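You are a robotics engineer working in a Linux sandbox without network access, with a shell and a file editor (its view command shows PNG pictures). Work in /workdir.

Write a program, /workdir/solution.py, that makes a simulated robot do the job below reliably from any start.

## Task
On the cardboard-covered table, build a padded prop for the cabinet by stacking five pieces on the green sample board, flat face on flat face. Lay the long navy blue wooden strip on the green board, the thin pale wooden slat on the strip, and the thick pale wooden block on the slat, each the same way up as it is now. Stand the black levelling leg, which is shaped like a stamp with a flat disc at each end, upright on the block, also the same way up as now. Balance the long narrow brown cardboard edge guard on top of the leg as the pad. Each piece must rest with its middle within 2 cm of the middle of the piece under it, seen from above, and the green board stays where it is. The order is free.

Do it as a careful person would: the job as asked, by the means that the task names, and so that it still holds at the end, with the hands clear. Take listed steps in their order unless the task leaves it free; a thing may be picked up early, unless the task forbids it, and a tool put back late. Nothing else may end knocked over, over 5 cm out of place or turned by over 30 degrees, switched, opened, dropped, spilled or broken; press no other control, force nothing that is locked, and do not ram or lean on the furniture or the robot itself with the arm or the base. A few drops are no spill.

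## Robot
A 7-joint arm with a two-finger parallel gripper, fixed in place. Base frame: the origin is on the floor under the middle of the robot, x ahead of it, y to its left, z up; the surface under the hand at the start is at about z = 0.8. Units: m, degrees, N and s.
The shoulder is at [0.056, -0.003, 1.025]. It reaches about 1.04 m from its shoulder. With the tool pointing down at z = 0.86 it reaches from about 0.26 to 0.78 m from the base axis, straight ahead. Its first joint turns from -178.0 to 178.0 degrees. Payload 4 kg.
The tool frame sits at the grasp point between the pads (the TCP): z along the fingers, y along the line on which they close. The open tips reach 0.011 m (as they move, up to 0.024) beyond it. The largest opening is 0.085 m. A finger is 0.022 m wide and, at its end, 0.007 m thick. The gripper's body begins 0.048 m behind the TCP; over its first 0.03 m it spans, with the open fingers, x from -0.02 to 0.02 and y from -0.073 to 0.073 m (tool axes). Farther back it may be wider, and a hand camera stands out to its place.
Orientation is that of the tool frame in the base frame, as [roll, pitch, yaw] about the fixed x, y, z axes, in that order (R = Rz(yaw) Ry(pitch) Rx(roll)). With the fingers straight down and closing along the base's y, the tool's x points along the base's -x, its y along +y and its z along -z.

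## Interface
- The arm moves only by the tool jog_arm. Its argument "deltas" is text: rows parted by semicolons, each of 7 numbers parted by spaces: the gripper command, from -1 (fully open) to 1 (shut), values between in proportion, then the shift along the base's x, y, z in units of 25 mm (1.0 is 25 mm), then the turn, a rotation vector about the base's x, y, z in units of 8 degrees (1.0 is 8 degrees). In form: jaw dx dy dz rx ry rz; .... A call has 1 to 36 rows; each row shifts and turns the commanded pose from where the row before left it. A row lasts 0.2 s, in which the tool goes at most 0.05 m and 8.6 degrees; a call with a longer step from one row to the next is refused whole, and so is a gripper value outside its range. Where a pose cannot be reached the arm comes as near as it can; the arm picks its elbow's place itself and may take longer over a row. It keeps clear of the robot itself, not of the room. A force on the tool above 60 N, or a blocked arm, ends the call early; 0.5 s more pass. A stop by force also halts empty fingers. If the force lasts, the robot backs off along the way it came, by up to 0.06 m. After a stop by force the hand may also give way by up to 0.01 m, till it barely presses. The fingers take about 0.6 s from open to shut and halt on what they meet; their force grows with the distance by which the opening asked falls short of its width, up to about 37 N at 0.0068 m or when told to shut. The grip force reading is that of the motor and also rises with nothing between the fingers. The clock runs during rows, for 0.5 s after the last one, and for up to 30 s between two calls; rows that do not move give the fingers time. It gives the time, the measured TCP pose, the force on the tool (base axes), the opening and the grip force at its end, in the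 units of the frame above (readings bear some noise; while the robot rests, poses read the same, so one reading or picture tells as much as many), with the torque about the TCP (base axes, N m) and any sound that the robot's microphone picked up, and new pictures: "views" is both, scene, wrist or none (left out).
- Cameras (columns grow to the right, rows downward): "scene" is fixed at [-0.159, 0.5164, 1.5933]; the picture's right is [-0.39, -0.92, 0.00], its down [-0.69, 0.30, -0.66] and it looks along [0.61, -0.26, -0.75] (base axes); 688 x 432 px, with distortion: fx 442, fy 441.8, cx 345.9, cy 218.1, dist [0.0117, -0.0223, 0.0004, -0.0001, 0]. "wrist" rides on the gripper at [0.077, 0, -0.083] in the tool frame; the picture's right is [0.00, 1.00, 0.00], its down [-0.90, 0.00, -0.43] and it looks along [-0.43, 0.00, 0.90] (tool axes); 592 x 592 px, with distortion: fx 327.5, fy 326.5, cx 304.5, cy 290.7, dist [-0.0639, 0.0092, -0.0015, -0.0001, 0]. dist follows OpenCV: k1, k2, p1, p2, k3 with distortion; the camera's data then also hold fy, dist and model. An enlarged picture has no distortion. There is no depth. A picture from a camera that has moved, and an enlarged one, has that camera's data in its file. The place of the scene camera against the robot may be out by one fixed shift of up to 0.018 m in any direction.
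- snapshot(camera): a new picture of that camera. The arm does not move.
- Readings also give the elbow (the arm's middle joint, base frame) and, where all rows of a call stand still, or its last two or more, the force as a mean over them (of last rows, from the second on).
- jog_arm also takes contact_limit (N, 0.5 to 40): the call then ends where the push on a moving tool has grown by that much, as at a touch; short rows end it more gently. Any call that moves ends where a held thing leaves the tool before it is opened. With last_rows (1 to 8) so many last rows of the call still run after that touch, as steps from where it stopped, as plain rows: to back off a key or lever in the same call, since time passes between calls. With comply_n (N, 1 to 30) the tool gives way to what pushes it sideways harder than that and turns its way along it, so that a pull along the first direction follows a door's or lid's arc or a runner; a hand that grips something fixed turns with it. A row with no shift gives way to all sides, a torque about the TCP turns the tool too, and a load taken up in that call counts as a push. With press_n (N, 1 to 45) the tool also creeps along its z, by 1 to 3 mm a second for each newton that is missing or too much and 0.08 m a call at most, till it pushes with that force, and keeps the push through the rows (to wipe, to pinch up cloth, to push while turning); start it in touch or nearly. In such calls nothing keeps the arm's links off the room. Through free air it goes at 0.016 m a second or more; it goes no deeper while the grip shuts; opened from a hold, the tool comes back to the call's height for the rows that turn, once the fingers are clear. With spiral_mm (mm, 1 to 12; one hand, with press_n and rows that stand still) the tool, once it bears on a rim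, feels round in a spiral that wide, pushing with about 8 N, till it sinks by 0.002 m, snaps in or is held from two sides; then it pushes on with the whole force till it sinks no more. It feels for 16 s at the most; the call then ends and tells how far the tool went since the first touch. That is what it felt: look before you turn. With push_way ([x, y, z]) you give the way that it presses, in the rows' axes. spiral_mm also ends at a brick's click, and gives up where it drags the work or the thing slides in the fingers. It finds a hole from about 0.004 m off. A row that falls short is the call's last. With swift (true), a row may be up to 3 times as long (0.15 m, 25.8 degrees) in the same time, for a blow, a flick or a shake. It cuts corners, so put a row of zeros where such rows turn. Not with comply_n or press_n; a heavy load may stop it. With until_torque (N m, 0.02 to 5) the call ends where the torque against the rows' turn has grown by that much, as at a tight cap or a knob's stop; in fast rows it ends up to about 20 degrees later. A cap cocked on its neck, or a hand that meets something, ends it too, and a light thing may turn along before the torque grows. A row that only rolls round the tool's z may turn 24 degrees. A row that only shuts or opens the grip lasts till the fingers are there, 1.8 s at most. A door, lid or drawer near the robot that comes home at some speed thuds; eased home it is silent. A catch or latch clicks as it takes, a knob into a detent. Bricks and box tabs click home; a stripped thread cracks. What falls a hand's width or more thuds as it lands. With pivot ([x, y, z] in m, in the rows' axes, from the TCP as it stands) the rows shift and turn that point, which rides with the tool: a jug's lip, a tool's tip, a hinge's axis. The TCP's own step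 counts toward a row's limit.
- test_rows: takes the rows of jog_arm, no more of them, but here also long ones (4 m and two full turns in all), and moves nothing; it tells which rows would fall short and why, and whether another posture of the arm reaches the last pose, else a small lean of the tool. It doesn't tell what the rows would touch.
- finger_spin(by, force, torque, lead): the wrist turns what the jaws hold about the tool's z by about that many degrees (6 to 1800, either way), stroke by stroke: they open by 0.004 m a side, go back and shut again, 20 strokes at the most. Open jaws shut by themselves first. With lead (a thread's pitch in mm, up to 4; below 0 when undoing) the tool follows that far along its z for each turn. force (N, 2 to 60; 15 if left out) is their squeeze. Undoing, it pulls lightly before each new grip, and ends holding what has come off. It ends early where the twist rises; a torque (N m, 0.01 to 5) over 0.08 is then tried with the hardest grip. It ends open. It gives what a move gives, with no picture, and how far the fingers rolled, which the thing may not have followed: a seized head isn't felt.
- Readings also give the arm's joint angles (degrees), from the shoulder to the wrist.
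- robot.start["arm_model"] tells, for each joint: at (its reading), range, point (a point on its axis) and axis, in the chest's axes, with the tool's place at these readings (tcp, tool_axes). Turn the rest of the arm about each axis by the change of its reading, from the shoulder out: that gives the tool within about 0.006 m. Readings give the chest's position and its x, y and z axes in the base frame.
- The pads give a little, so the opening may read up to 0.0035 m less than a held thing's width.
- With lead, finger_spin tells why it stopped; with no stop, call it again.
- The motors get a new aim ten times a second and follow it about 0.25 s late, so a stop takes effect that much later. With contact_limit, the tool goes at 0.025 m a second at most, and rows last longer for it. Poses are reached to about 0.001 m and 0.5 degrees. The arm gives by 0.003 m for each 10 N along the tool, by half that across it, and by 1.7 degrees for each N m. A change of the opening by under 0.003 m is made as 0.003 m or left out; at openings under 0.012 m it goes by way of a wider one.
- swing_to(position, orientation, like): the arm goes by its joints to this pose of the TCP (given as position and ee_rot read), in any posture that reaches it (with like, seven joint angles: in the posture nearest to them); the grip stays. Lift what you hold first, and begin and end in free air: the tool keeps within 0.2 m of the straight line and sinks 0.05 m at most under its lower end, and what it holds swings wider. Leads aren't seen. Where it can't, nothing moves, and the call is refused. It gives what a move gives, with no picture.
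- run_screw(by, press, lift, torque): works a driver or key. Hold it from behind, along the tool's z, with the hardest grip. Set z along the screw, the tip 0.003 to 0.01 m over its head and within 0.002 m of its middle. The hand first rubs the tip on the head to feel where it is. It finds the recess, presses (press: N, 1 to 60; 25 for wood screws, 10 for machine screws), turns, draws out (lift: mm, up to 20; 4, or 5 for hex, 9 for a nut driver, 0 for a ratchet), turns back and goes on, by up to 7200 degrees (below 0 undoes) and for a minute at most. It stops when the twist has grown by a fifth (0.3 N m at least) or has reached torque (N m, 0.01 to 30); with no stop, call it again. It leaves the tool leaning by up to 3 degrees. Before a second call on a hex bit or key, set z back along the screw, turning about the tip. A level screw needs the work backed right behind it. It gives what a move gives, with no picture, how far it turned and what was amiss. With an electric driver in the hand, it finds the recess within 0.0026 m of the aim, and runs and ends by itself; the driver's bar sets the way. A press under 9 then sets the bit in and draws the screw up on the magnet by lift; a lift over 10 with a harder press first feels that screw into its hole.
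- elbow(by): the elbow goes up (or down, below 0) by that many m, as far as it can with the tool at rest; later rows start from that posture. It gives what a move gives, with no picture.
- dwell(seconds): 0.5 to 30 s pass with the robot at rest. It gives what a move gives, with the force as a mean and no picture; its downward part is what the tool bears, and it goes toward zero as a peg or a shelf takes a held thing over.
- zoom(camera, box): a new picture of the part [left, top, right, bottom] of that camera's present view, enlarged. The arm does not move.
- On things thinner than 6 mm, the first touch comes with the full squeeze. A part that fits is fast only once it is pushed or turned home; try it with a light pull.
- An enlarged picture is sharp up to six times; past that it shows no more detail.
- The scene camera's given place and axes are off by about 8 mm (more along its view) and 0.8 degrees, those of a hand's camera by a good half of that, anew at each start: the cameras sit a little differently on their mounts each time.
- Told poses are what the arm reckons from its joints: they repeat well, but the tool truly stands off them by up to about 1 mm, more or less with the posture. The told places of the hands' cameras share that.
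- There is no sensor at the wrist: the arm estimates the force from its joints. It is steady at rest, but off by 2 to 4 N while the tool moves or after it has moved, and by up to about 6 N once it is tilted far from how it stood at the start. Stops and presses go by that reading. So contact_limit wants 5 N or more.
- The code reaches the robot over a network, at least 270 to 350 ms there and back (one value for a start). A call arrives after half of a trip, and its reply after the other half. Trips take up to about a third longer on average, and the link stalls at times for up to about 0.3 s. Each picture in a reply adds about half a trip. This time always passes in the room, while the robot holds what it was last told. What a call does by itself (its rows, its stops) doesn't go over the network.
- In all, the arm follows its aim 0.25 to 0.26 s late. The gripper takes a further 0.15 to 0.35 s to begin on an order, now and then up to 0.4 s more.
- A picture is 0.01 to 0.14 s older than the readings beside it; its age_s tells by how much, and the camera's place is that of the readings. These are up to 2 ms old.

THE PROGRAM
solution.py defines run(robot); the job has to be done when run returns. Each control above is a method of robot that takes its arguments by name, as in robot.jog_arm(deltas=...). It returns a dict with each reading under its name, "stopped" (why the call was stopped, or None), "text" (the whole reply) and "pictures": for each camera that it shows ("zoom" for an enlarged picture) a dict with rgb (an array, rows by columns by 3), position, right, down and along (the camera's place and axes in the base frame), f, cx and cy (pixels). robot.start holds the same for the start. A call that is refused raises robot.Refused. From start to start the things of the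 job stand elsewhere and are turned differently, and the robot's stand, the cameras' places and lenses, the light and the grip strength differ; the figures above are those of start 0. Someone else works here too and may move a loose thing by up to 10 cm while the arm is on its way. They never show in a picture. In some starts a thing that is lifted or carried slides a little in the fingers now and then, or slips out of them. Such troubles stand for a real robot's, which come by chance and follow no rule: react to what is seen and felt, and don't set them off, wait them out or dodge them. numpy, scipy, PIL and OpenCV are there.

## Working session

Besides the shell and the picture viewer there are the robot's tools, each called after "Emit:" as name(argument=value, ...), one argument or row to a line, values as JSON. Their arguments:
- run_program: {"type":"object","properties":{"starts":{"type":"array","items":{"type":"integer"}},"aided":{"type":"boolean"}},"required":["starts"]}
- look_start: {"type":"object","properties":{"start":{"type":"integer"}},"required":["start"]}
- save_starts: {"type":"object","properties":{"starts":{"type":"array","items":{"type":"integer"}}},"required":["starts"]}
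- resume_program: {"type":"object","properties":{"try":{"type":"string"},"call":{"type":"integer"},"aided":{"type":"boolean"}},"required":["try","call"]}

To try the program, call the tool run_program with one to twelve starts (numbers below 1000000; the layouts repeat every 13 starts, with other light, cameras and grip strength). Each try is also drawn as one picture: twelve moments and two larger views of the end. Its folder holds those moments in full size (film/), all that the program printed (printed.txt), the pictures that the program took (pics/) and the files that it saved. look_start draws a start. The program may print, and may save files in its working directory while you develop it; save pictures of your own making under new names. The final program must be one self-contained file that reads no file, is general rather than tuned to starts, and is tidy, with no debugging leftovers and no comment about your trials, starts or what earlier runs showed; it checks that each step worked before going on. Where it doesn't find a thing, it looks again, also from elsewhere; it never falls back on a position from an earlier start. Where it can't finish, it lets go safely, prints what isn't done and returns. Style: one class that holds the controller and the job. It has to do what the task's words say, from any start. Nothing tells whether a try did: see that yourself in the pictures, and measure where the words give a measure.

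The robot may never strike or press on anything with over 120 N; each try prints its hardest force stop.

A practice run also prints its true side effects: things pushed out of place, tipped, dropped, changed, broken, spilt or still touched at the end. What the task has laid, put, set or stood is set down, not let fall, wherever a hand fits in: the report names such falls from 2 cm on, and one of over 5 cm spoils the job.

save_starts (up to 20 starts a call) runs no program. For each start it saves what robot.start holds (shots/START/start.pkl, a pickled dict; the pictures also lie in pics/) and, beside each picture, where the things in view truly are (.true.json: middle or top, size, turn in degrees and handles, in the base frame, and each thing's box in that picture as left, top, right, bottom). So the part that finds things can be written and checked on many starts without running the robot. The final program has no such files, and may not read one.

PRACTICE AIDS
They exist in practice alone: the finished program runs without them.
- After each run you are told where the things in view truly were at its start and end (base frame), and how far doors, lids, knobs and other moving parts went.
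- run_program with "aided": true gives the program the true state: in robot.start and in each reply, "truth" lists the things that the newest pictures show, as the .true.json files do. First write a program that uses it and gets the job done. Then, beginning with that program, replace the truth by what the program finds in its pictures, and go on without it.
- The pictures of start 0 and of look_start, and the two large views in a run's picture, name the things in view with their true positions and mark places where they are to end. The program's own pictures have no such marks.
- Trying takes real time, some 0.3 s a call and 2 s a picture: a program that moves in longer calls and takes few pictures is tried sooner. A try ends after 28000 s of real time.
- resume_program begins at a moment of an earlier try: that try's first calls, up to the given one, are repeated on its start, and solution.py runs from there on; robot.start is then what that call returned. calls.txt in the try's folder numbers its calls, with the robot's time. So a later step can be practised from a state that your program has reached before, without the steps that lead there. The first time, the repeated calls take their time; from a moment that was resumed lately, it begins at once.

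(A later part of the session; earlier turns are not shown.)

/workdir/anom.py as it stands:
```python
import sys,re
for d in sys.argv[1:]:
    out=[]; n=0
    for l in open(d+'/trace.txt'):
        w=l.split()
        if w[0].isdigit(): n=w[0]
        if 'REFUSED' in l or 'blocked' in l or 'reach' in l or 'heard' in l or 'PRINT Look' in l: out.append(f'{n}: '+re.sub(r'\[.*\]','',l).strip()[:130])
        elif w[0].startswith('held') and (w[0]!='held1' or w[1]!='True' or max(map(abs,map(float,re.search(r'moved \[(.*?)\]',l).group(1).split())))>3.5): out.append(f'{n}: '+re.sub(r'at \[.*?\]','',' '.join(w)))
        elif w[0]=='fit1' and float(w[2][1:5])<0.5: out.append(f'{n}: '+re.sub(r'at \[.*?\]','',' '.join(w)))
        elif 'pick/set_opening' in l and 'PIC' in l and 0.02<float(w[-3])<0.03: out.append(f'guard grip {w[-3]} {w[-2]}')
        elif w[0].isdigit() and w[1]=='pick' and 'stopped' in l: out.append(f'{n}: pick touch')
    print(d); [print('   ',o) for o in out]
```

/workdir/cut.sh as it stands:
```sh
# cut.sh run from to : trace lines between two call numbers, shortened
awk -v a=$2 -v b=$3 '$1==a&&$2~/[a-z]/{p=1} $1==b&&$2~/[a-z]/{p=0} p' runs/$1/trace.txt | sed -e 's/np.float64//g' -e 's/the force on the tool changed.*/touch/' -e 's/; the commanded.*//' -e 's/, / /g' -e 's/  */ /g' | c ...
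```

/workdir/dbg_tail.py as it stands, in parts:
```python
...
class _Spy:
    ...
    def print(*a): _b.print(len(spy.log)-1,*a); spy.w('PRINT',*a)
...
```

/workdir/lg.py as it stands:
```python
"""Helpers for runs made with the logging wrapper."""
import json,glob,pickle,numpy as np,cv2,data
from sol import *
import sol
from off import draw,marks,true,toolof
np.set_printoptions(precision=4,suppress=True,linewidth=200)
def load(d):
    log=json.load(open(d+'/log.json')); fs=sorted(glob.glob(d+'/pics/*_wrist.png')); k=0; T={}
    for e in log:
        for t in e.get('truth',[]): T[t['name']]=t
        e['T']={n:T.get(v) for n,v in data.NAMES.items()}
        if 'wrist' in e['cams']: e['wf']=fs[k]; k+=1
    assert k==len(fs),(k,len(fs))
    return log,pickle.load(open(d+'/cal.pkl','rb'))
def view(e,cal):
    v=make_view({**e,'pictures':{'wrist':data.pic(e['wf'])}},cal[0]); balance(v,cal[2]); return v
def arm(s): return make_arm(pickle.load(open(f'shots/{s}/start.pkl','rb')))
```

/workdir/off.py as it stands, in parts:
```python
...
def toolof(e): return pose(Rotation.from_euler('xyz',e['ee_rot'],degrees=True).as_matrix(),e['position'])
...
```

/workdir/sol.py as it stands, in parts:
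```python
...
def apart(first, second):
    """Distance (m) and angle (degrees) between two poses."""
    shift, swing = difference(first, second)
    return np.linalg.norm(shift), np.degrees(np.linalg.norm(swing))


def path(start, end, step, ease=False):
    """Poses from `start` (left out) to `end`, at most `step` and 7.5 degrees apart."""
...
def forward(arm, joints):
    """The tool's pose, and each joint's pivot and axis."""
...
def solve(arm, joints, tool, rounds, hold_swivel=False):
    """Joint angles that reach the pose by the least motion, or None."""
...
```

Emit:
run_program(
  starts=[120,127,128,129,130,131,132,133,134,135,136,137],
  aided=true,
)

```text
start 120: the program ran to its end; ended at 404 s after 144 calls; force stops 0; side effects: none; picture: runs/022_start120/film.png
truly, at the start (base frame, m): filler offcut middle [0.574, 0.362, 0.809], turned -45.0 degrees; sage finish sample middle [0.436, 0.254, 0.806], turned 127.0 degrees; face frame rail middle [0.194, 0.527, 0.809], turned 45.0 degrees; corner block middle [0.537, 0.184, 0.83], turned -45.0 degrees; levelling leg middle [0.496, 0.662, 0.855], turned 155.0 degrees; cardboard edge guard middle [0.399, 0.506, 0.813], turned -77.0 degrees; compact drill direction switch middle [0.492, -0.181, 0.951], slid to 0.0 (shut 0.0, open 0.008); compact drill middle [0.463, -0.216, 0.93], turned -135.0 degrees; compact drill trigger middle [0.478, -0.201, 0.94], slid to -0.0 (shut 0.0, open 0.008)
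truly, at the end (base frame, m): filler offcut middle [0.438, 0.254, 0.821], turned 36.0 degrees; sage finish sample middle [0.436, 0.254, 0.806], turned 127.0 degrees; face frame rail middle [0.438, 0.254, 0.84], turned 127.0 degrees; corner block middle [0.439, 0.254, 0.88], turned -144.0 degrees; levelling leg middle [0.437, 0.255, 0.961], turned 99.0 degrees; cardboard edge guard middle [0.438, 0.255, 1.025], turned -83.0 degrees
truly, parts that move: compact drill direction switch slides from 0 (shut) to 8 (open) mm: 0 at the start, 0 to 0 on the way, 0 at the end; compact drill trigger slides from 0 (shut) to 8 (open) mm: -0 at the start, -0 to -0 on the way, -0 at the end; near hanging rail screw slides from 0 (shut) to 8 (open) mm: 0 at the start, 0 to 0 on the way, 0 at the end; impact driver trigger slides from 0 (shut) to 8 (open) mm: -0 at the start, -0 to -0 on the way, -0 at the end; impact driver direction switch slides from 0 (shut) to 8 (open) mm: 0 at the start, 0 to 0 on the way, 0 at the end
7 park block
76 Looking again: the leg slipped out of the fingers.
83 park leg
120 Looking again: the guard is not where it was.
144 The prop is built.
calls 145 real 881 gaps [2, 1, 0, 1, 1]

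start 127: the program ran to its end; ended at 399 s after 129 calls; force stops 0; side effects: none; picture: runs/022_start127/film.png
truly, at the start (base frame, m): filler offcut middle [0.604, 0.36, 0.809], turned -45.0 degrees; sage finish sample middle [0.387, 0.258, 0.806], turned 120.0 degrees; face frame rail middle [0.194, 0.527, 0.809], turned 45.0 degrees; corner block middle [0.498, 0.168, 0.83], turned -45.0 degrees; levelling leg middle [0.479, 0.646, 0.855], turned 158.0 degrees; cardboard edge guard middle [0.423, 0.497, 0.813], turned -77.0 degrees
truly, at the end (base frame, m): filler offcut middle [0.388, 0.256, 0.821], turned 30.0 degrees; sage finish sample middle [0.387, 0.258, 0.806], turned 120.0 degrees; face frame rail middle [0.389, 0.256, 0.84], turned 120.0 degrees; corner block middle [0.389, 0.256, 0.88], turned 30.0 degrees; levelling leg middle [0.389, 0.255, 0.961], turned 99.0 degrees; cardboard edge guard middle [0.389, 0.256, 1.025], turned -75.0 degrees
truly, parts that move: impact driver trigger slides from 0 (shut) to 8 (open) mm: -0 at the start, -0 to -0 on the way, -0 at the end; impact driver direction switch slides from 0 (shut) to 8 (open) mm: 0 at the start, 0 to 0 on the way, 0 at the end; compact drill direction switch slides from 0 (shut) to 8 (open) mm: 0 at the start, 0 to 0 on the way, 0 at the end; near hanging rail screw slides from 0 (shut) to 8 (open) mm: 0 at the start, 0 to 0 on the way, 0 at the end; compact drill trigger slides from 0 (shut) to 8 (open) mm: -0 at the start, -0 to -0 on the way, -0 at the end
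66 Looking again: the leg is not where it was.
81 Looking again: the arm was stopped: stopped in row 16: the arm was blocked (upper arm on something outside); the commanded pose is now the measured one.
128 The prop is built.
calls 129 real 890 gaps [1, 1, 0, 1, 1]

start 128: the program ran to its end; ended at 313 s after 120 calls; force stops 0; side effects: none; picture: runs/022_start128/film.png
truly, at the start (base frame, m): filler offcut middle [0.654, 0.301, 0.809], turned -45.0 degrees; sage finish sample middle [0.377, 0.269, 0.806], turned -10.0 degrees; face frame rail middle [0.23, 0.492, 0.809], turned 45.0 degrees; corner block middle [0.617, 0.214, 0.83], turned -45.0 degrees; levelling leg middle [0.555, 0.592, 0.855], turned 166.0 degrees; cardboard edge guard middle [0.473, 0.446, 0.813], turned -77.0 degrees; small hardware box middle [0.196, 0.688, 0.849], turned -63.0 degrees
truly, at the end (base frame, m): filler offcut middle [0.379, 0.27, 0.821], turned -101.0 degrees; sage finish sample middle [0.377, 0.269, 0.806], turned -10.0 degrees; face frame rail middle [0.379, 0.27, 0.84], turned -11.0 degrees; corner block middle [0.379, 0.27, 0.88], turned -101.0 degrees; levelling leg middle [0.379, 0.27, 0.961], turned -116.0 degrees; cardboard edge guard middle [0.379, 0.27, 1.025], turned -71.0 degrees
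truly, parts that move: near hanging rail screw slides from 0 (shut) to 8 (open) mm: 0 at the start, 0 to 0 on the way, 0 at the end; compact drill direction switch slides from 0 (shut) to 8 (open) mm: 0 at the start, 0 to 0 on the way, 0 at the end
9 park block
94 Looking again: the guard does not sit rightly in the fingers.
120 The prop is built.
calls 121 real 698 gaps [1, 1, 1, 1, 0]

start 129: the program ran to its end; ended at 279 s after 107 calls; force stops 0; side effects: none; picture: runs/022_start129/film.png
truly, at the start (base frame, m): filler offcut middle [0.563, 0.269, 0.809], turned -45.0 degrees; sage finish sample middle [0.304, 0.259, 0.806], turned 10.0 degrees; face frame rail middle [0.194, 0.456, 0.809], turned 45.0 degrees; corner block middle [0.457, 0.224, 0.83], turned -45.0 degrees; levelling leg middle [0.537, 0.555, 0.855], turned 162.0 degrees; cardboard edge guard middle [0.399, 0.435, 0.813], turned -77.0 degrees
truly, at the end (base frame, m): filler offcut middle [0.304, 0.258, 0.821], turned -80.0 degrees; sage finish sample middle [0.304, 0.259, 0.806], turned 10.0 degrees; face frame rail middle [0.305, 0.257, 0.84], turned 10.0 degrees; corner block middle [0.304, 0.255, 0.88], turned -80.0 degrees; levelling leg middle [0.303, 0.255, 0.961], turned -114.0 degrees; cardboard edge guard middle [0.302, 0.257, 1.025], turned -81.0 degrees
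truly, parts that move: impact driver trigger slides from 0 (shut) to 8 (open) mm: -0 at the start, -0 to -0 on the way, -0 at the end; impact driver direction switch slides from 0 (shut) to 8 (open) mm: 0 at the start, 0 to 0 on the way, 0 at the end; compact drill direction switch slides from 0 (shut) to 8 (open) mm: 0 at the start, 0 to 0 on the way, 0 at the end; near hanging rail screw slides from 0 (shut) to 8 (open) mm: 0 at the start, 0 to 0 on the way, 0 at the end
81 Looking again: the guard slipped out of the fingers.
107 The prop is built.
calls 108 real 629 gaps [1, 1, 3, 1, 2]

start 130: the program ran to its end; ended at 469 s after 150 calls; force stops 0; side effects: none; picture: runs/022_start130/film.png
truly, at the start (base frame, m): filler offcut middle [0.561, 0.241, 0.809], turned -45.0 degrees; sage finish sample middle [0.397, 0.166, 0.806], turned 38.0 degrees; face frame rail middle [0.194, 0.456, 0.809], turned 45.0 degrees; corner block middle [0.537, 0.113, 0.83], turned -45.0 degrees; levelling leg middle [0.593, 0.54, 0.855], turned -126.0 degrees; cardboard edge guard middle [0.399, 0.435, 0.813], turned -77.0 degrees; small hardware box middle [0.16, 0.653, 0.849], turned -63.0 degrees
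truly, at the end (base frame, m): filler offcut middle [0.398, 0.166, 0.821], turned -52.0 degrees; sage finish sample middle [0.397, 0.166, 0.806], turned 38.0 degrees; face frame rail middle [0.397, 0.166, 0.84], turned 38.0 degrees; corner block middle [0.398, 0.165, 0.88], turned -53.0 degrees; levelling leg middle [0.399, 0.164, 0.961], turned -76.0 degrees; cardboard edge guard middle [0.399, 0.163, 1.025], turned -83.0 degrees
truly, parts that move: near hanging rail screw slides from 0 (shut) to 8 (open) mm: 0 at the start, 0 to 0 on the way, 0 at the end; compact drill direction switch slides from 0 (shut) to 8 (open) mm: 0 at the start, 0 to 0 on the way, 0 at the end; impact driver direction switch slides from 0 (shut) to 8 (open) mm: 0 at the start, 0 to 0 on the way, 0 at the end; impact driver trigger slides from 0 (shut) to 8 (open) mm: -0 at the start, -0 to -0 on the way, -0 at the end; compact drill trigger slides from 0 (shut) to 8 (open) mm: -0 at the start, -0 to -0 on the way, -0 at the end
63 Looking again: the leg slipped out of the fingers.
77 park leg
85 Looking again: the leg slipped out of the fingers.
99 park leg
150 The prop is built.
calls 151 real 1063 gaps [2, 1, 1, 2, 1]

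start 131: the program ran to its end; ended at 241 s after 88 calls; force stops 0; side effects: none; picture: runs/022_start131/film.png
truly, at the start (base frame, m): filler offcut middle [0.63, 0.299, 0.809], turned -45.0 degrees; sage finish sample middle [0.344, 0.287, 0.806], turned -154.0 degrees; face frame rail middle [0.23, 0.492, 0.809], turned 45.0 degrees; corner block middle [0.57, 0.181, 0.83], turned -45.0 degrees; levelling leg middle [0.53, 0.666, 0.855], turned -33.0 degrees; cardboard edge guard middle [0.435, 0.47, 0.813], turned -77.0 degrees
truly, at the end (base frame, m): filler offcut middle [0.343, 0.288, 0.821], turned -63.0 degrees; sage finish sample middle [0.344, 0.287, 0.806], turned -154.0 degrees; face frame rail middle [0.344, 0.288, 0.84], turned 27.0 degrees; corner block middle [0.344, 0.288, 0.88], turned -63.0 degrees; levelling leg middle [0.345, 0.287, 0.961], turned 23.0 degrees; cardboard edge guard middle [0.343, 0.288, 1.025], turned -78.0 degrees
truly, parts that move: compact drill direction switch slides from 0 (shut) to 8 (open) mm: 0 at the start, 0 to 0 on the way, 0 at the end; impact driver trigger slides from 0 (shut) to 8 (open) mm: -0 at the start, -0 to -0 on the way, -0 at the end; impact driver direction switch slides from 0 (shut) to 8 (open) mm: 0 at the start, 0 to 0 on the way, 0 at the end; near hanging rail screw slides from 0 (shut) to 8 (open) mm: 0 at the start, 0 to 0 on the way, 0 at the end
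88 The prop is built.
calls 89 real 523 gaps [1, 1, 1, 1, 2]

start 132: the program ran to its end; ended at 410 s after 140 calls; force stops 0; side effects: none; picture: runs/022_start132/film.png
truly, at the start (base frame, m): filler offcut middle [0.633, 0.258, 0.809], turned -45.0 degrees; sage finish sample middle [0.472, 0.086, 0.806], turned -38.0 degrees; face frame rail middle [0.23, 0.421, 0.809], turned 45.0 degrees; corner block middle [0.613, 0.155, 0.83], turned -45.0 degrees; levelling leg middle [0.604, 0.499, 0.855], turned 137.0 degrees; cardboard edge guard middle [0.435, 0.4, 0.813], turned -77.0 degrees; compact drill direction switch middle [0.528, -0.287, 0.951], slid to 0.0 (shut 0.0, open 0.008); compact drill middle [0.498, -0.322, 0.93], turned -135.0 degrees; compact drill trigger middle [0.513, -0.307, 0.94], slid to -0.0 (shut 0.0, open 0.008)
truly, at the end (base frame, m): filler offcut middle [0.475, 0.085, 0.821], turned -128.0 degrees; sage finish sample middle [0.472, 0.086, 0.806], turned -38.0 degrees; face frame rail middle [0.474, 0.084, 0.84], turned -38.0 degrees; corner block middle [0.474, 0.083, 0.88], turned -128.0 degrees; levelling leg middle [0.468, 0.085, 0.961], turned 44.0 degrees; cardboard edge guard middle [0.468, 0.085, 1.025], turned -83.0 degrees; compact drill middle [0.498, -0.322, 0.93], turned -135.0 degrees
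truly, parts that move: compact drill direction switch slides from 0 (shut) to 8 (open) mm: 0 at the start, 0 to 0 on the way, 0 at the end; compact drill trigger slides from 0 (shut) to 8 (open) mm: -0 at the start, -0 to -0 on the way, -0 at the end; near hanging rail screw slides from 0 (shut) to 8 (open) mm: 0 at the start, 0 to 0 on the way, 0 at the end; impact driver trigger slides from 0 (shut) to 8 (open) mm: -0 at the start, -0 to -0 on the way, -0 at the end; impact driver direction switch slides from 0 (shut) to 8 (open) mm: 0 at the start, 0 to 0 on the way, 0 at the end
14 park block
86 replan leg
100 Looking again: the guard is not where it was.
115 Looking again: the guard slipped out of the fingers.
140 The prop is built.
calls 141 real 887 gaps [2, 1, 1, 7, 1]

start 133: the program ran to its end; ended at 483 s after 182 calls; force stops 0; side effects: none; picture: runs/022_start133/film.png
truly, at the start (base frame, m): filler offcut middle [0.574, 0.362, 0.809], turned -45.0 degrees; sage finish sample middle [0.436, 0.254, 0.806], turned 127.0 degrees; face frame rail middle [0.194, 0.527, 0.809], turned 45.0 degrees; corner block middle [0.537, 0.184, 0.83], turned -45.0 degrees; levelling leg middle [0.496, 0.662, 0.855], turned 155.0 degrees; cardboard edge guard middle [0.399, 0.506, 0.813], turned -77.0 degrees; impact driver trigger middle [0.714, 0.092, 0.832], slid to -0.0 (shut 0.0, open 0.008); impact driver direction switch middle [0.719, 0.066, 0.835], slid to 0.0 (shut 0.0, open 0.008); impact driver middle [0.711, 0.116, 0.832], turned 125.0 degrees; compact drill direction switch middle [0.492, -0.181, 0.951], slid to 0.0 (shut 0.0, open 0.008); compact drill middle [0.463, -0.216, 0.93], turned -135.0 degrees; battery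 pack middle [0.825, 0.141, 0.833], turned 125.0 degrees; compact drill trigger middle [0.478, -0.201, 0.94], slid to -0.0 (shut 0.0, open 0.008)
truly, at the end (base frame, m): filler offcut middle [0.438, 0.255, 0.821], turned 37.0 degrees; sage finish sample middle [0.436, 0.254, 0.806], turned 127.0 degrees; face frame rail middle [0.438, 0.255, 0.84], turned 127.0 degrees; corner block middle [0.438, 0.256, 0.88], turned 37.0 degrees; levelling leg middle [0.438, 0.257, 0.961], turned -180.0 degrees; cardboard edge guard middle [0.438, 0.258, 1.025], turned -82.0 degrees
truly, parts that move: impact driver trigger slides from 0 (shut) to 8 (open) mm: -0 at the start, -0 to -0 on the way, -0 at the end; impact driver direction switch slides from 0 (shut) to 8 (open) mm: 0 at the start, 0 to 0 on the way, 0 at the end; compact drill direction switch slides from 0 (shut) to 8 (open) mm: 0 at the start, 0 to 0 on the way, 0 at the end; compact drill trigger slides from 0 (shut) to 8 (open) mm: -0 at the start, -0 to -0 on the way, -0 at the end; near hanging rail screw slides from 0 (shut) to 8 (open) mm: 0 at the start, 0 to 0 on the way, 0 at the end
8 park block
18 Looking again: the block slipped out of the fingers.
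25 park block
34 replan block
34 park block
35 Looking again: the block slipped out of the fingers.
42 park block
52 Looking again: the block slipped out of the fingers.
59 park block
123 Looking again: the leg is not where it was.
137 replan leg
155 Looking again: the guard slipped out of the fingers.
172 replan guard
182 The prop is built.
calls 183 real 1076 gaps [2, 1, 0, 1, 1]

start 134: the program ran to its end; ended at 292 s after 95 calls; force stops 0; side effects: none; picture: runs/022_start134/film.png
truly, at the start (base frame, m): filler offcut middle [0.614, 0.272, 0.809], turned -45.0 degrees; sage finish sample middle [0.34, 0.213, 0.806], turned 128.0 degrees; face frame rail middle [0.194, 0.456, 0.809], turned 45.0 degrees; corner block middle [0.496, 0.261, 0.83], turned -45.0 degrees; levelling leg middle [0.587, 0.514, 0.855], turned 42.0 degrees; cardboard edge guard middle [0.399, 0.435, 0.813], turned -77.0 degrees; small hardware box middle [0.16, 0.653, 0.849], turned -63.0 degrees; small hardware box middle [0.33, 0.703, 0.847], turned -23.0 degrees
truly, at the end (base frame, m): filler offcut middle [0.34, 0.212, 0.821], turned 38.0 degrees; sage finish sample middle [0.34, 0.213, 0.806], turned 128.0 degrees; face frame rail middle [0.34, 0.212, 0.84], turned 128.0 degrees; corner block middle [0.341, 0.212, 0.88], turned -142.0 degrees; levelling leg middle [0.34, 0.213, 0.961], turned 125.0 degrees; cardboard edge guard middle [0.341, 0.214, 1.025], turned -82.0 degrees
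truly, parts that move: impact driver trigger slides from 0 (shut) to 8 (open) mm: -0 at the start, -0 to -0 on the way, -0 at the end; impact driver direction switch slides from 0 (shut) to 8 (open) mm: 0 at the start, 0 to 0 on the way, 0 at the end; near hanging rail screw slides from 0 (shut) to 8 (open) mm: 0 at the start, 0 to 0 on the way, 0 at the end
95 The prop is built.
calls 96 real 631 gaps [1, 1, 0, 1, 1]

start 135: the program ran to its end; ended at 313 s after 112 calls; force stops 0; side effects: none; picture: runs/022_start135/film.png
truly, at the start (base frame, m): filler offcut middle [0.629, 0.335, 0.809], turned -45.0 degrees; sage finish sample middle [0.326, 0.302, 0.806], turned 25.0 degrees; face frame rail middle [0.23, 0.492, 0.809], turned 45.0 degrees; corner block middle [0.527, 0.123, 0.83], turned -45.0 degrees; levelling leg middle [0.593, 0.574, 0.855], turned 151.0 degrees; cardboard edge guard middle [0.435, 0.47, 0.813], turned -77.0 degrees; small hardware box middle [0.196, 0.688, 0.849], turned -63.0 degrees
truly, at the end (base frame, m): filler offcut middle [0.325, 0.301, 0.821], turned -65.0 degrees; sage finish sample middle [0.326, 0.302, 0.806], turned 25.0 degrees; face frame rail middle [0.325, 0.301, 0.84], turned 25.0 degrees; corner block middle [0.326, 0.3, 0.88], turned -65.0 degrees; levelling leg middle [0.328, 0.295, 0.961], turned -123.0 degrees; cardboard edge guard middle [0.328, 0.293, 1.025], turned -81.0 degrees
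truly, parts that move: impact driver trigger slides from 0 (shut) to 8 (open) mm: -0 at the start, -0 to -0 on the way, -0 at the end; impact driver direction switch slides from 0 (shut) to 8 (open) mm: 0 at the start, 0 to 0 on the way, 0 at the end; near hanging rail screw slides from 0 (shut) to 8 (open) mm: 0 at the start, 0 to 0 on the way, 0 at the end
70 replan leg
88 Looking again: the guard slipped out of the fingers.
112 The prop is built.
calls 113 real 670 gaps [1, 0, 1, 5, 2]

start 136: the program ran to its end; ended at 317 s after 112 calls; force stops 0; side effects: none; picture: runs/022_start136/film.png
truly, at the start (base frame, m): filler offcut middle [0.76, 0.053, 0.809], turned -45.0 degrees; sage finish sample middle [0.571, -0.074, 0.806], turned -60.0 degrees; face frame rail middle [0.336, 0.244, 0.809], turned 45.0 degrees; corner block middle [0.7, -0.004, 0.83], turned -45.0 degrees; levelling leg middle [0.618, 0.4, 0.855], turned 179.0 degrees; cardboard edge guard middle [0.541, 0.223, 0.813], turned -77.0 degrees
truly, at the end (base frame, m): filler offcut middle [0.57, -0.074, 0.821], turned 31.0 degrees; sage finish sample middle [0.571, -0.074, 0.806], turned -60.0 degrees; face frame rail middle [0.571, -0.075, 0.84], turned 120.0 degrees; corner block middle [0.572, -0.076, 0.88], turned 30.0 degrees; levelling leg middle [0.573, -0.076, 0.961], turned 164.0 degrees; cardboard edge guard middle [0.573, -0.078, 1.025], turned -75.0 degrees
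truly, parts that move: near hanging rail screw slides from 0 (shut) to 8 (open) mm: 0 at the start, 0 to 0 on the way, 0 at the end; compact drill direction switch slides from 0 (shut) to 8 (open) mm: 0 at the start, 0 to 0 on the way, 0 at the end; compact drill trigger slides from 0 (shut) to 8 (open) mm: -0 at the start, -0 to -0 on the way, -0 at the end; impact driver trigger slides from 0 (shut) to 8 (open) mm: -0 at the start, -0 to -0 on the way, -0 at the end; impact driver direction switch slides from 0 (shut) to 8 (open) mm: 0 at the start, 0 to 0 on the way, 0 at the end
7 park block
87 Looking again: the guard is not where it was.
112 The prop is built.
calls 113 real 709 gaps [1, 2, 1, 1, 2]

start 137: the program ran to its end; ended at 306 s after 104 calls; force stops 0; side effects: none; picture: runs/022_start137/film.png
truly, at the start (base frame, m): filler offcut middle [0.588, 0.276, 0.809], turned -45.0 degrees; sage finish sample middle [0.312, 0.292, 0.806], turned 132.0 degrees; face frame rail middle [0.194, 0.456, 0.809], turned 45.0 degrees; corner block middle [0.538, 0.172, 0.83], turned -45.0 degrees; levelling leg middle [0.511, 0.593, 0.855], turned -19.0 degrees; cardboard edge guard middle [0.399, 0.435, 0.813], turned -77.0 degrees; compact drill direction switch middle [0.492, -0.252, 0.951], slid to 0.0 (shut 0.0, open 0.008); impact driver trigger middle [0.714, 0.022, 0.832], slid to -0.0 (shut 0.0, open 0.008); compact drill middle [0.463, -0.287, 0.93], turned -135.0 degrees; impact driver direction switch middle [0.719, -0.004, 0.835], slid to 0.0 (shut 0.0, open 0.008); impact driver middle [0.711, 0.045, 0.832], turned 125.0 degrees; compact drill trigger middle [0.478, -0.271, 0.94], slid to -0.0 (shut 0.0, open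 0.008)
truly, at the end (base frame, m): filler offcut middle [0.313, 0.291, 0.821], turned -93.0 degrees; sage finish sample middle [0.312, 0.292, 0.806], turned 132.0 degrees; face frame rail middle [0.313, 0.29, 0.84], turned -3.0 degrees; corner block middle [0.313, 0.289, 0.88], turned -93.0 degrees; levelling leg middle [0.309, 0.292, 0.961], turned 12.0 degrees; cardboard edge guard middle [0.31, 0.292, 1.025], turned -78.0 degrees
truly, parts that move: compact drill direction switch slides from 0 (shut) to 8 (open) mm: 0 at the start, 0 to 0 on the way, 0 at the end; impact driver trigger slides from 0 (shut) to 8 (open) mm: -0 at the start, -0 to -0 on the way, -0 at the end; impact driver direction switch slides from 0 (shut) to 8 (open) mm: 0 at the start, 0 to 0 on the way, 0 at the end; compact drill trigger slides from 0 (shut) to 8 (open) mm: -0 at the start, -0 to -0 on the way, -0 at the end
63 Looking again: the leg is not where it was.
77 replan leg
104 The prop is built.
calls 105 real 668 gaps [0, 1, 1, 5, 2]
```

```bash
cd /workdir && sh cut.sh 022_start127 72 104 | grep -v 'fit3' | cut -c1-190
```

```text
72 take_stock/tour 228.4 [0.3813 0.3832 1.1903] [-179.7 -32.0 57.7] J [61 3 17 86 -9 60 15] F [1.6 -1.5 0.8] 0.0851 0.1 PIC
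PLAN leg: leg(r0.78 yaw-3 lean66 > r0.42 yaw85 lean66 z0.911 up0.03 c0.0/0.9)
73 pick/approach/swing 234.8 [0.4138 0.4209 1.1301] [179.7 -65.8 47.1] J [58 2 5 125 -24 -14 21] F [1.2 -0.1 0.0] 0.0851 0.0 
74 pick/approach/set_opening 236.1 [0.4139 0.421 1.1301] [179.7 -65.7 47.1] J [58 2 5 125 -24 -14 21] F [1.1 -0.2 0.0] 0.0851 0.0 
75 pick/approach/move 239.2 [0.5018 0.5338 0.9136] [-179.6 -66.3 46.5] J [50 44 -4 114 -9 -44 7] F [-2.8 0.6 0.0] 0.0851 0.0 PIC
 fit1 leg m0.93/0.98 s22/22 at [0.5677 0.6039 0.8552] tilt 0.1 moved [-0.3 -0.5 0.4] err [ 0.7 -0.1 0.2] 0
76 pick/approach/move 241.0 [0.5262 0.5597 0.8983] [-179.7 -66.3 46.6] J [50 48 -4 107 -9 -42 7] F [0.5 0.6 0.2] 0.0851 0.0 PIC
 fit1 leg m0.96/0.99 s23/23 at [0.5675 0.6038 0.8554] tilt 0.2 moved [-0.2 -0. 0.2] err [ 0.5 -0.2 0.4] 0
77 pick/approach/move 242.5 [0.526 0.5596 0.8985] [-179.7 -66.3 46.6] J [50 48 -4 107 -9 -42 7] F [0.5 0.6 0.0] 0.0851 0.0 
78 pick 246.8 [0.5642 0.6 0.8739] [179.2 -66.1 47.2] J [50 54 -3 95 -10 -36 8] F [-1.1 0.5 -0.1] 0.0851 0.0 
79 pick/set_opening 249.3 [0.5643 0.6 0.8739] [179.1 -66.1 47.2] J [50 54 -3 95 -10 -36 8] F [-0.9 0.4 0.5] 0.035 31.5 PIC
80 carry/move 251.8 [0.5638 0.6002 1.0104] [179.6 -65.8 46.7] J [52 40 1 92 -15 -18 12] F [2.4 0.2 -2.1] 0.035 31.7 PIC
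 held1 True leg m0.95/1.00 s11/11 at [0.5673 0.6034 0.9916] tilt 0.3 moved [ 0.1 -0.3 -0.3] err [ 0.3 -0.6 0.6] 0
81 carry/move 256.4 [0.4043 0.2668 1.0136] [176.5 -64.1 120.2] J [-36 86 -105 98 31 65 60] F [1.4 0.0 0.0] 0.035 31.8 stopped in row 16: the arm was blocked (upper arm on something outside)
PRINT Looking again: the arm was stopped: stopped in row 16: the arm was blocked (upper arm on something outside)
82 clear_hand 257.6 [0.4044 0.2666 1.0143] [176.0 -64.2 120.6] J [-36 86 -105 98 31 65 60] F [2.8 1.2 -0.2] 0.035 31.9 
83 clear_hand 262.3 [0.5629 0.6004 1.0133] [-179.1 -66.6 46.2] J [46 40 -10 93 -22 -21 24] F [-0.4 -0.4 -1.1] 0.035 31.3 
84 clear_hand 264.2 [0.5637 0.6 0.9334] [-179.9 -65.8 46.5] J [44 48 -12 95 -18 -30 21] F [-2.1 0.7 0.3] 0.035 31.8 
85 clear_hand 271.7 [0.5641 0.5998 0.8741] [179.8 -65.9 46.8] J [44 55 -13 95 -14 -37 19] F [-2.5 -0.3 2.1] 0.035 31.7 stopped in row 33: touch
86 clear_hand/let_go/set_opening 273.4 [0.5641 0.5998 0.874] [179.8 -65.9 46.8] J [44 55 -13 95 -14 -37 19] F [-2.5 -0.4 1.4] 0.0448 0.0 
87 clear_hand/let_go 275.4 [0.5644 0.5999 0.8646] [179.8 -65.9 46.8] J [44 56 -13 95 -13 -38 19] F [-0.1 0.0 1.0] 0.0448 0.1 
88 clear_hand/let_go/set_opening 277.3 [0.5645 0.5999 0.8647] [179.8 -65.9 46.8] J [44 56 -13 95 -13 -38 19] F [0.0 0.1 1.4] 0.0847 0.1 
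89 clear_hand 279.6 [0.5201 0.5536 0.8943] [179.9 -65.9 46.7] J [43 49 -14 108 -14 -44 17] F [-0.5 0.1 -0.1] 0.0847 0.0 
90 take_stock/tour/swing/rise 282.8 [0.411 0.4229 1.1301] [179.9 -65.9 46.7] J [43 3 -11 124 -30 -15 26] F [-1.2 0.5 0.2] 0.0847 0.0 
91 take_stock/tour/swing 287.8 [0.2336 0.468 1.19] [-179.7 -32.2 49.6] J [73 5 -6 84 17 64 -33] F [0.4 0.7 -0.8] 0.0847 0.2 
92 take_stock/tour 289.3 [0.2335 0.4693 1.1899] [179.7 -32.0 49.9] J [74 5 -6 83 18 64 -33] F [-0.2 2.5 -0.7] 0.0847 0.1 PIC
93 take_stock/tour 293.2 [0.494 0.248 1.1897] [179.8 -31.9 49.9] J [45 5 28 84 -20 65 36] F [-0.4 0.3 -0.1] 0.0847 0.1 PIC
94 take_stock/tour 295.9 [0.3836 0.3806 1.1901] [179.9 -31.9 49.4] J [62 3 13 86 -1 60 0] F [0.6 1.1 -0.6] 0.0847 0.0 PIC
PLAN leg: leg(r0.78 yaw-33 lean66 > r0.42 yaw-82 lean66 z0.910 up0.03 c0.7/1.3)
95 pick/approach/swing 304.2 [0.4128 0.4216 1.1304] [179.8 -65.8 16.6] J [76 13 -1 112 84 53 -116] F [-1.3 2.1 -2.6] 0.0847 0.1 
96 pick/approach/set_opening 305.5 [0.4129 0.4215 1.1304] [179.8 -65.8 16.7] J [76 13 -1 112 84 53 -116] F [-1.1 2.1 -2.4] 0.0847 0.0 
97 pick/approach/move 308.9 [0.4762 0.575 0.9135] [179.9 -66.2 17.0] J [74 51 0 92 102 51 -140] F [-2.0 -0.5 -1.8] 0.0847 0.0 PIC
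 fit1 leg m0.98/1.00 s22/22 at [0.5686 0.603 0.855 ] tilt 0.1 moved [-0.1 -0.2 0.4] err [ 1.6 0. -0. ] 0
98 pick/approach/move 310.6 [0.5107 0.5861 0.8973] [-179.2 -66.0 16.0] J [71 54 1 88 103 48 -140] F [-1.4 -0.4 -1.3] 0.0847 0.1 PIC
 fit1 leg m0.98/1.00 s24/24 at [0.568 0.6026 0.8553] tilt 0.1 moved [-0.5 -0.4 0.3] err [ 1. -0.4 0.3] 0
99 pick/approach/move 312.2 [0.5098 0.5854 0.8984] [179.7 -66.1 17.0] J [71 54 1 88 103 48 -139] F [-1.7 0.9 -0.5] 0.0847 0.0 
100 pick 316.4 [0.5628 0.6014 0.8744] [179.6 -66.1 17.1] J [68 60 3 79 104 44 -136] F [-1.0 0.1 -1.2] 0.0847 0.1 
101 pick/set_opening 319.1 [0.5627 0.6015 0.8745] [-179.4 -66.0 16.2] J [68 60 3 80 104 44 -137] F [-1.7 -0.1 1.2] 0.0376 31.8 PIC
102 carry/move 321.6 [0.5632 0.6011 1.0094] [-179.3 -66.0 16.1] J [66 47 -1 77 90 44 -115] F [-3.0 -0.2 -1.8] 0.0376 31.6 PIC
 held1 True leg m0.88/0.97 s9/9 at [0.5685 0.6029 0.9904] tilt 0.1 moved [0.2 0.1 0.2] err [ 0.5 -0.1 0.4] 0
103 carry/move 325.9 [0.3845 0.2585 1.0098] [-179.5 -66.0 -43.6] J [78 36 4 100 52 89 -142] F [-3.9 2.0 -4.4] 0.0376 31.8 PIC
 held1 True leg m0.85/0.94 s10/10 at [0.3888 0.2551 0.9913] tilt 0.2 moved [0. 0.4 0.5] err [0.8 0.1 0.3] 0
```

```bash
cd /workdir && python3 anom.py runs/022_* | grep -v 'True guard m0.00\|True strip\|guard m0.00/[01]' | cut -c1-140
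```

```text
runs/022_start120
    76: PRINT Looking again: the leg slipped out of the fingers.
    91: held6 True leg m0.66/0.69 s10/14  tilt 93.7 moved [ 0.2 0.4 -0.4] err [-0.1 0.6 -2.8] 95
    120: PRINT Looking again: the guard is not where it was.
    guard grip 0.0275 14.5
runs/022_start127
    1: 1 clear_hand 1.5  0.0851 0.1  out of reach, approached as far as the arm can: row 4 (row 4: the arm would meet the robot's body; s
    2: 2 survey/leave_mast 3.4  0.0851 0.0  out of reach, approached as far as the arm can: row 5 (row 5: the arm would meet the robot's 
    62: REFUSED pick/approach/swing it found no way there; nothing moved
    66: fit1 leg m0.05/0.13 s2/23  tilt 0.2 moved [-12.5 -31.5 -0. ] err [-63.2 -6.2 -0.8] 0
    66: PRINT Looking again: the leg is not where it was.
    81: 81 carry/move 256.4  0.035 31.8 stopped in row 16: the arm was blocked (upper arm on something outside); the commanded pose is now
    81: PRINT Looking again: the arm was stopped: stopped in row 16: the arm was blocked (upper arm on something outside); the commanded p
    guard grip 0.0277 17.6
runs/022_start128
    guard grip 0.0275 18.3
    94: PRINT Looking again: the guard does not sit rightly in the fingers.
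    guard grip 0.0275 18.4
runs/022_start129
    48: held1 True block m0.95/0.98 s22/23  tilt 0.2 moved [-0.1 0.1 -4. ] err [-0.7 0.7 -2.4] 1
    51: held1 True block m0.93/0.97 s23/24  tilt 0.2 moved [ 0. 0.1 -6.5] err [-0.4 1.1 -1.3] 1
    guard grip 0.0275 13.3
    81: PRINT Looking again: the guard slipped out of the fingers.
    guard grip 0.0275 14.9
runs/022_start130
    35: held1 True slat m0.98/1.00 s25/25  tilt 0.4 moved [ 0.2 -0.2 -5.9] err [0.6 0.1 0.2] 90
    63: PRINT Looking again: the leg slipped out of the fingers.
    64: 64 clear_hand/let_go/set_opening 178.2  0.0849 0.0  heard: thud
    85: PRINT Looking again: the leg slipped out of the fingers.
    108: held6 True leg m0.87/0.93 s16/18  tilt 90.3 moved [ 0.5 -0.3 -2.8] err [-0.6 0.8 -0.9] 90
    123: held6 True leg m0.59/0.79 s16/27  tilt 93.5 moved [ 0.1 0.1 -1.2] err [ 0.3 1. -1. ] 92
    124: held6 False leg m0.38/0.56 s4/6  tilt 27.0 moved [0. 0. 0.] err [-0.3 -1.2 -0. ] 26
    125: held6 True leg m0.50/0.52 s3/4  tilt 0.3 moved [-0.7 0.6 -1.3] err [-0.5 0.2 -0.7] 4
    guard grip 0.0276 23.9
runs/022_start131
    34: held1 True slat m0.98/1.00 s27/27  tilt 0.2 moved [-0.1 -0.5 -5.7] err [ 0.5 0.4 -1.2] 90
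    guard grip 0.0275 23.7
runs/022_start132
    58: held1 True slat m0.98/1.00 s25/25  tilt 0.4 moved [ 0.2 0.2 -7. ] err [ 0.5 -0.3 1. ] 90
    86: held6 True leg m0.83/0.92 s7/7  tilt 11.7 moved [ -2.8 -2.1 -15.6] err [ 1.3 1.1 -2.6] 12
    100: PRINT Looking again: the guard is not where it was.
    guard grip 0.0277 19.2
    115: PRINT Looking again: the guard slipped out of the fingers.
    guard grip 0.0277 20.9
runs/022_start133
    18: PRINT Looking again: the block slipped out of the fingers.
    34: held1 True block m0.96/0.99 s27/27  tilt 1.0 moved [ -0.1 0.7 -26. ] err [0. 0.7 0.3] 0
    35: PRINT Looking again: the block slipped out of the fingers.
    52: PRINT Looking again: the block slipped out of the fingers.
    123: fit1 leg m0.05/0.10 s1/22  tilt 0.1 moved [-11.2 2.4 0. ] err [ 23.5 -67.8 1.9] 3
    123: PRINT Looking again: the leg is not where it was.
    137: held6 True leg m0.84/0.96 s7/8  tilt 16.6 moved [ 1.4 -5.2 -11.7] err [-0.2 -0.9 -0.3] 16
    guard grip 0.0277 9.7
    155: PRINT Looking again: the guard slipped out of the fingers.
    guard grip 0.0277 9.6
runs/022_start134
    guard grip 0.0276 15.2
runs/022_start135
    70: held6 True leg m0.68/1.00 s1/1  tilt 24.2 moved [-11. -10.6 -15.7] err [ 2.7 2.4 -4.2] 26
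    guard grip 0.0276 23.3
    88: 88 carry/move 248.6  0.0228 0.1 stopped in row 10: the held thing left the tool; the commanded pose is now the measured one heard:
    88: PRINT Looking again: the guard slipped out of the fingers.
    guard grip 0.0276 25.3
runs/022_start136
    87: PRINT Looking again: the guard is not where it was.
    guard grip 0.0276 9.7
runs/022_start137
    63: fit1 leg m0.02/0.08 s0/21  tilt 0.1 moved [-12.6 9.5 -0. ] err [ 39.6 -35.8 1. ] 5
    63: PRINT Looking again: the leg is not where it was.
    77: held6 True leg m0.92/1.00 s6/6  tilt 12.2 moved [-0.1 2. -1.4] err [ 0.9 -3.3 -0.1] 8
    guard grip 0.0276 15.8
```

```bash
cd /workdir && cat > t24.py <<'EOF'
from lg import *
import os,sys
A=arm(0)
rows=[]
for d in sorted(glob.glob('runs/01[0-9]_*')+glob.glob('runs/02*')):
    if not os.path.exists(d+'/log.json'): continue
    L=json.load(open(d+'/log.json'))
    for a,b in zip(L,L[1:]):
        if b['tag'].endswith('swing') : continue
        q=np.radians(a['joint angles']); ok=True
        ta,tb=toolof(a),toolof(b)
        if apart(ta,tb)[1]<25: continue
        for p in path(ta,tb,0.03):
            q2=solve(A,q,p,20)
            if q2 is None: ok=False; break
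            q=q2
        ez=forward(A,q)[1][3]
        rows.append((b['elbow'][2],ez[2],d[5:],b['n'],b['tag'],np.round(a['joint angles']).astype(int),np.round(b['joint angles']).astype(int),np.round(np.degrees(q)).astype(int),round(apart(ta,tb)[1]),np.round(b['elbow'],2)))
rows.sort(key=lambda r:r[0])
print(len(rows),np.percentile([r[0] for r in rows],[0,1,5,25,50]))
for r in rows[:22]: print('%.2f %.2f'%r[:2],*r[2:])
rows.sort(key=lambda r:-abs(r[0]-r[1])); print()
for r in rows[:12]: print('%.2f %.2f'%r[:2],*r[2:])
EOF
OMP_NUM_THREADS=1 python3 t24.py; sh cut.sh 022_start127 0 5 | cut -c1-220; python3 -c "
import json
L=json.load(open('/workdir/runs/022_start127/log.json')); print(L[81]['text']); print(L[1]['text'][:600])"
```

```text
917 [1.     1.0519 1.24   1.403  1.4149]
1.00 1.01 018_start18 103 carry/carry/move [ 41  61  -4  23 -15  66 -76] [-30  94 -99  99  19  66  74] [-30  93 -98  99  17  65  76] 151 [ 0.42 -0.22  1.  ]
1.01 1.31 021_start121 61 carry/move [ 46  35  -1 104 -11 -26   8] [ -31   93 -112   93   29   89   64] [-22  47 -42  93 155 -88 -52] 97 [ 0.41 -0.23  1.01]
1.03 0.98 013_start11 96 carry/carry/move [ 50  38   0  97 -13 -22  10] [ -31   90 -109   94   32   74   61] [ -28   96 -117   94   39   79   54] 80 [ 0.41 -0.23  1.03]
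1.03 1.34 022_start134 70 carry/move [ 45  35  -1 104 -11 -26   9] [ -42   90 -108  104   28   73   62] [-31  42 -42 104 148 -78 -50] 83 [ 0.36 -0.29  1.03]
1.04 1.35 013_start5 101 carry/carry/move [ 50  39   3  94 -10 -20   6] [ -36   89 -108  115   41   51   42] [-28  40 -49 115 134 -57 -51] 69 [ 0.39 -0.26  1.04]
1.04 1.37 012_start31 66 carry/move [ 53  39   6  94  -7 -19   1] [ -37   89 -109  116   42   51   40] [-24  36 -42 116 130 -61 -47] 69 [ 0.39 -0.26  1.04]
1.04 1.34 013_start4 88 carry/carry/move [ 45  35  -2 104 -10 -25   8] [ -40   89 -108  106   35   61   53] [-29  42 -44 106 140 -66 -53] 71 [ 0.38 -0.28  1.04]
1.04 1.34 012_start30 72 carry/move [ 45  35  -1 104 -11 -25   9] [ -42   88 -107  103   27   73   63] [-31  43 -44 103 149 -77 -51] 83 [ 0.37 -0.29  1.04]
1.05 1.34 018_start14 85 carry/carry/move [ 53  40   0  92 -15 -19  13] [ -41   88 -109  120   47   45   33] [-38  41 -58 120 134 -47 -53] 56 [ 0.37 -0.29  1.05]
1.05 1.35 021_start116 71 carry/move [ 54  38  -2  98 -14 -23  11] [ -40   87 -106  114   30   58   56] [-32  41 -50 114 144 -65 -51] 71 [ 0.37 -0.28  1.05]
1.05 1.03 018_start5 79 carry/carry/move [ 56  42   1  87 -15 -16  12] [ -39   87 -109  122   50   44   29] [ -38   90 -112  122   53   47   26] 55 [ 0.38 -0.28  1.05]
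1.05 0.98 022_start128 79 carry/move [ 51  38  -1  97 -13 -22  11] [ -32   87 -104   94   26   72   66] [ -28   97 -117   94   39   79   54] 79 [ 0.41 -0.24  1.05]
1.05 1.35 018_start4 119 carry/carry/move [ 46  35  -1 104 -12 -25   9] [ -41   87 -106  107   34   58   53] [-30  41 -44 107 138 -65 -52] 70 [ 0.37 -0.29  1.05]
1.06 1.01 022_start127 81 carry/move [ 52  40   1  92 -15 -18  12] [ -36   86 -105   98   31   65   60] [ -32   93 -115   98   42   71   50] 71 [ 0.39 -0.25  1.06]
1.13 0.99 018_start3 125 carry/carry/move [ 70  43   5  88 -64 -27  46] [-35  76 -89  87  12  69  81] [ -30   95 -116   88   40   80   56] 81 [ 0.39 -0.24  1.13]
1.15 1.14 018_start1 95 carry/carry/move [59 59  2 54 10 34  9] [  2  74 -56  37  18  88 125] [  2  74 -57  37  18  88 125] 81 [0.46 0.01 1.14]
1.17 1.16 018_start1 69 carry/move [ 51  57   4  87  33 -35 -24] [ 48  71 -45  16  40  76   7] [ 47  72 -57  16  52  78   6] 45 [0.33 0.29 1.17]
1.17 1.32 013_start0 62 carry/move [ 46  37  -2  99 -13 -22  11] [-35  71 -89 110  46  19  29] [-27  46 -57 110 118 -28 -54] 41 [ 0.38 -0.24  1.17]
1.17 1.16 013_start1 69 carry/move [ 51  57   4  87  32 -35 -23] [ 48  70 -44  17  39  76   7] [ 47  72 -56  17  51  77   6] 45 [0.33 0.29 1.17]
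1.20 1.19 018_start21 62 carry/move [ 45  56   4  91  31 -37 -22] [ 38  66 -45  30  39  70   3] [ 36  68 -56  30  51  72   0] 45 [0.37 0.23 1.2 ]
1.20 1.20 022_start120 92 carry/move [45 61 -1 48 -4 40  9] [  7  66 -37  46   2  78  96] [  7  66 -37  46   2  78  96] 69 [0.44 0.04 1.2 ]
1.21 1.21 013_start5 87 carry/carry/move [24 48  1 55  0 92  0] [-25  65 -52  98 -24  68 126] [-24  64 -51  99 -25  68 126] 129 [ 0.4  -0.17  1.21]

1.04 1.37 012_start31 66 carry/move [ 53  39   6  94  -7 -19   1] [ -37   89 -109  116   42   51   40] [-24  36 -42 116 130 -61 -47] 69 [ 0.39 -0.26  1.04]
1.04 1.35 013_start5 101 carry/carry/move [ 50  39   3  94 -10 -20   6] [ -36   89 -108  115   41   51   42] [-28  40 -49 115 134 -57 -51] 69 [ 0.39 -0.26  1.04]
1.01 1.31 021_start121 61 carry/move [ 46  35  -1 104 -11 -26   8] [ -31   93 -112   93   29   89   64] [-22  47 -42  93 155 -88 -52] 97 [ 0.41 -0.23  1.01]
1.03 1.34 022_start134 70 carry/move [ 45  35  -1 104 -11 -26   9] [ -42   90 -108  104   28   73   62] [-31  42 -42 104 148 -78 -50] 83 [ 0.36 -0.29  1.03]
1.04 1.34 013_start4 88 carry/carry/move [ 45  35  -2 104 -10 -25   8] [ -40   89 -108  106   35   61   53] [-29  42 -44 106 140 -66 -53] 71 [ 0.38 -0.28  1.04]
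1.05 1.34 018_start14 85 carry/carry/move [ 53  40   0  92 -15 -19  13] [ -41   88 -109  120   47   45   33] [-38  41 -58 120 134 -47 -53] 56 [ 0.37 -0.29  1.05]
1.05 1.35 021_start116 71 carry/move [ 54  38  -2  98 -14 -23  11] [ -40   87 -106  114   30   58   56] [-32  41 -50 114 144 -65 -51] 71 [ 0.37 -0.28  1.05]
1.04 1.34 012_start30 72 carry/move [ 45  35  -1 104 -11 -25   9] [ -42   88 -107  103   27   73   63] [-31  43 -44 103 149 -77 -51] 83 [ 0.37 -0.29  1.04]
1.05 1.35 018_start4 119 carry/carry/move [ 46  35  -1 104 -12 -25   9] [ -41   87 -106  107   34   58   53] [-30  41 -44 107 138 -65 -52] 70 [ 0.37 -0.29  1.05]
1.17 1.32 013_start0 62 carry/move [ 46  37  -2  99 -13 -22  11] [-35  71 -89 110  46  19  29] [-27  46 -57 110 118 -28 -54] 41 [ 0.38 -0.24  1.17]
1.13 0.99 018_start3 125 carry/carry/move [ 70  43   5  88 -64 -27  46] [-35  76 -89  87  12  69  81] [ -30   95 -116   88   40   80   56] 81 [ 0.39 -0.24  1.13]
1.05 0.98 022_start128 79 carry/move [ 51  38  -1  97 -13 -22  11] [ -32   87 -104   94   26   72   66] [ -28   97 -117   94   39   79   54] 79 [ 0.41 -0.24  1.05]
0 start 0.0 [-0.0042 0.3762 1.0779] [179.9 0.0 180.0] J [98 10 -2 90 0 80 80] F [0.0 0.0 0.0] 0.0851 0.1 PIC
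1 clear_hand 1.5 [-0.0041 0.376 1.1055] [179.9 0.0 180.0] J [97 9 -2 85 0 85 80] F [1.0 1.4 -1.0] 0.0851 0.1 out of reach approached as far as the arm can: row 4 (row 4: the arm would meet the robot's
2 survey/leave_mast 3.4 [0.0595 0.3655 1.1056] [179.9 -0.1 180.0] J [102 7 15 88 -2 85 92] F [0.9 3.3 -0.9] 0.0851 0.0 out of reach approached as far as the arm can: row 5 (row 5: the arm would meet t
3 survey/sweep/tour/swing/rise 5.6 [0.0598 0.3797 1.1402] [179.9 0.0 180.0] J [120 10 38 80 -6 92 97] F [0.4 2.8 -0.2] 0.0851 0.1 
4 survey/sweep/tour/swing 15.4 [0.2275 0.3851 1.1799] [179.8 5.2 -143.8] J [68 12 0 69 2 95 148] F [2.5 2.3 0.4] 0.0851 0.1 
time: 256.4
position: [0.4043, 0.2668, 1.0136]
ee_rot: [176.5, -64.1, 120.2]
ft_force: [1.4, 0.0, 0.0]
wrist_torque: [-0.01, -0.09, 0.16]
grip_width: 0.035
grasp_force: 31.8
joint angles: [-35.5, 85.5, -105.2, 97.5, 31.2, 65.3, 59.9]
elbow: [0.3929, -0.254, 1.064]
joints allow a turn about the tool's z of: [310.0, -140.0]
the upper arm leant on something, up to 67 N
chest position: [-0.0, -0.0, 1.0247]
chest axes: [[1.0, 0.0001, 0.0], [-0.0001, 1.0, -0.0001], [0.0, 0.0001, 1.0]]
hardest press of base, trunk or arm so far: 66 N
stops so far: 1
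stopped in row 16: the arm was blocked (upper arm on something outside); the commanded pose is now the measured one
time: 1.5
position: [-0.0041, 0.376, 1.1055]
ee_rot: [179.9, 0.0, 180.0]
ft_force: [1.0, 1.4, -1.0]
wrist_torque: [-0.11, 0.23, -0.21]
grip_width: 0.0851
grasp_force: 0.1
joint angles: [97.4, 9.3, -2.5, 85.3, 0.4, 85.3, 80.1]
elbow: [0.0571, 0.068, 1.4401]
out of reach, approached as far as the arm can: row 4 (row 4: the arm would meet the robot's body; short by 0.01 m and 0.0 degrees)
joints allow a turn about the tool's z of: [0.0, 0.0]
chest position: [-0.0, -0.0001, 1.0247]
chest axes: [[1.0, 0.0, 0.0], [0.0, 1.0, 0.0], [0.0, 0.0, 1.0]]
```

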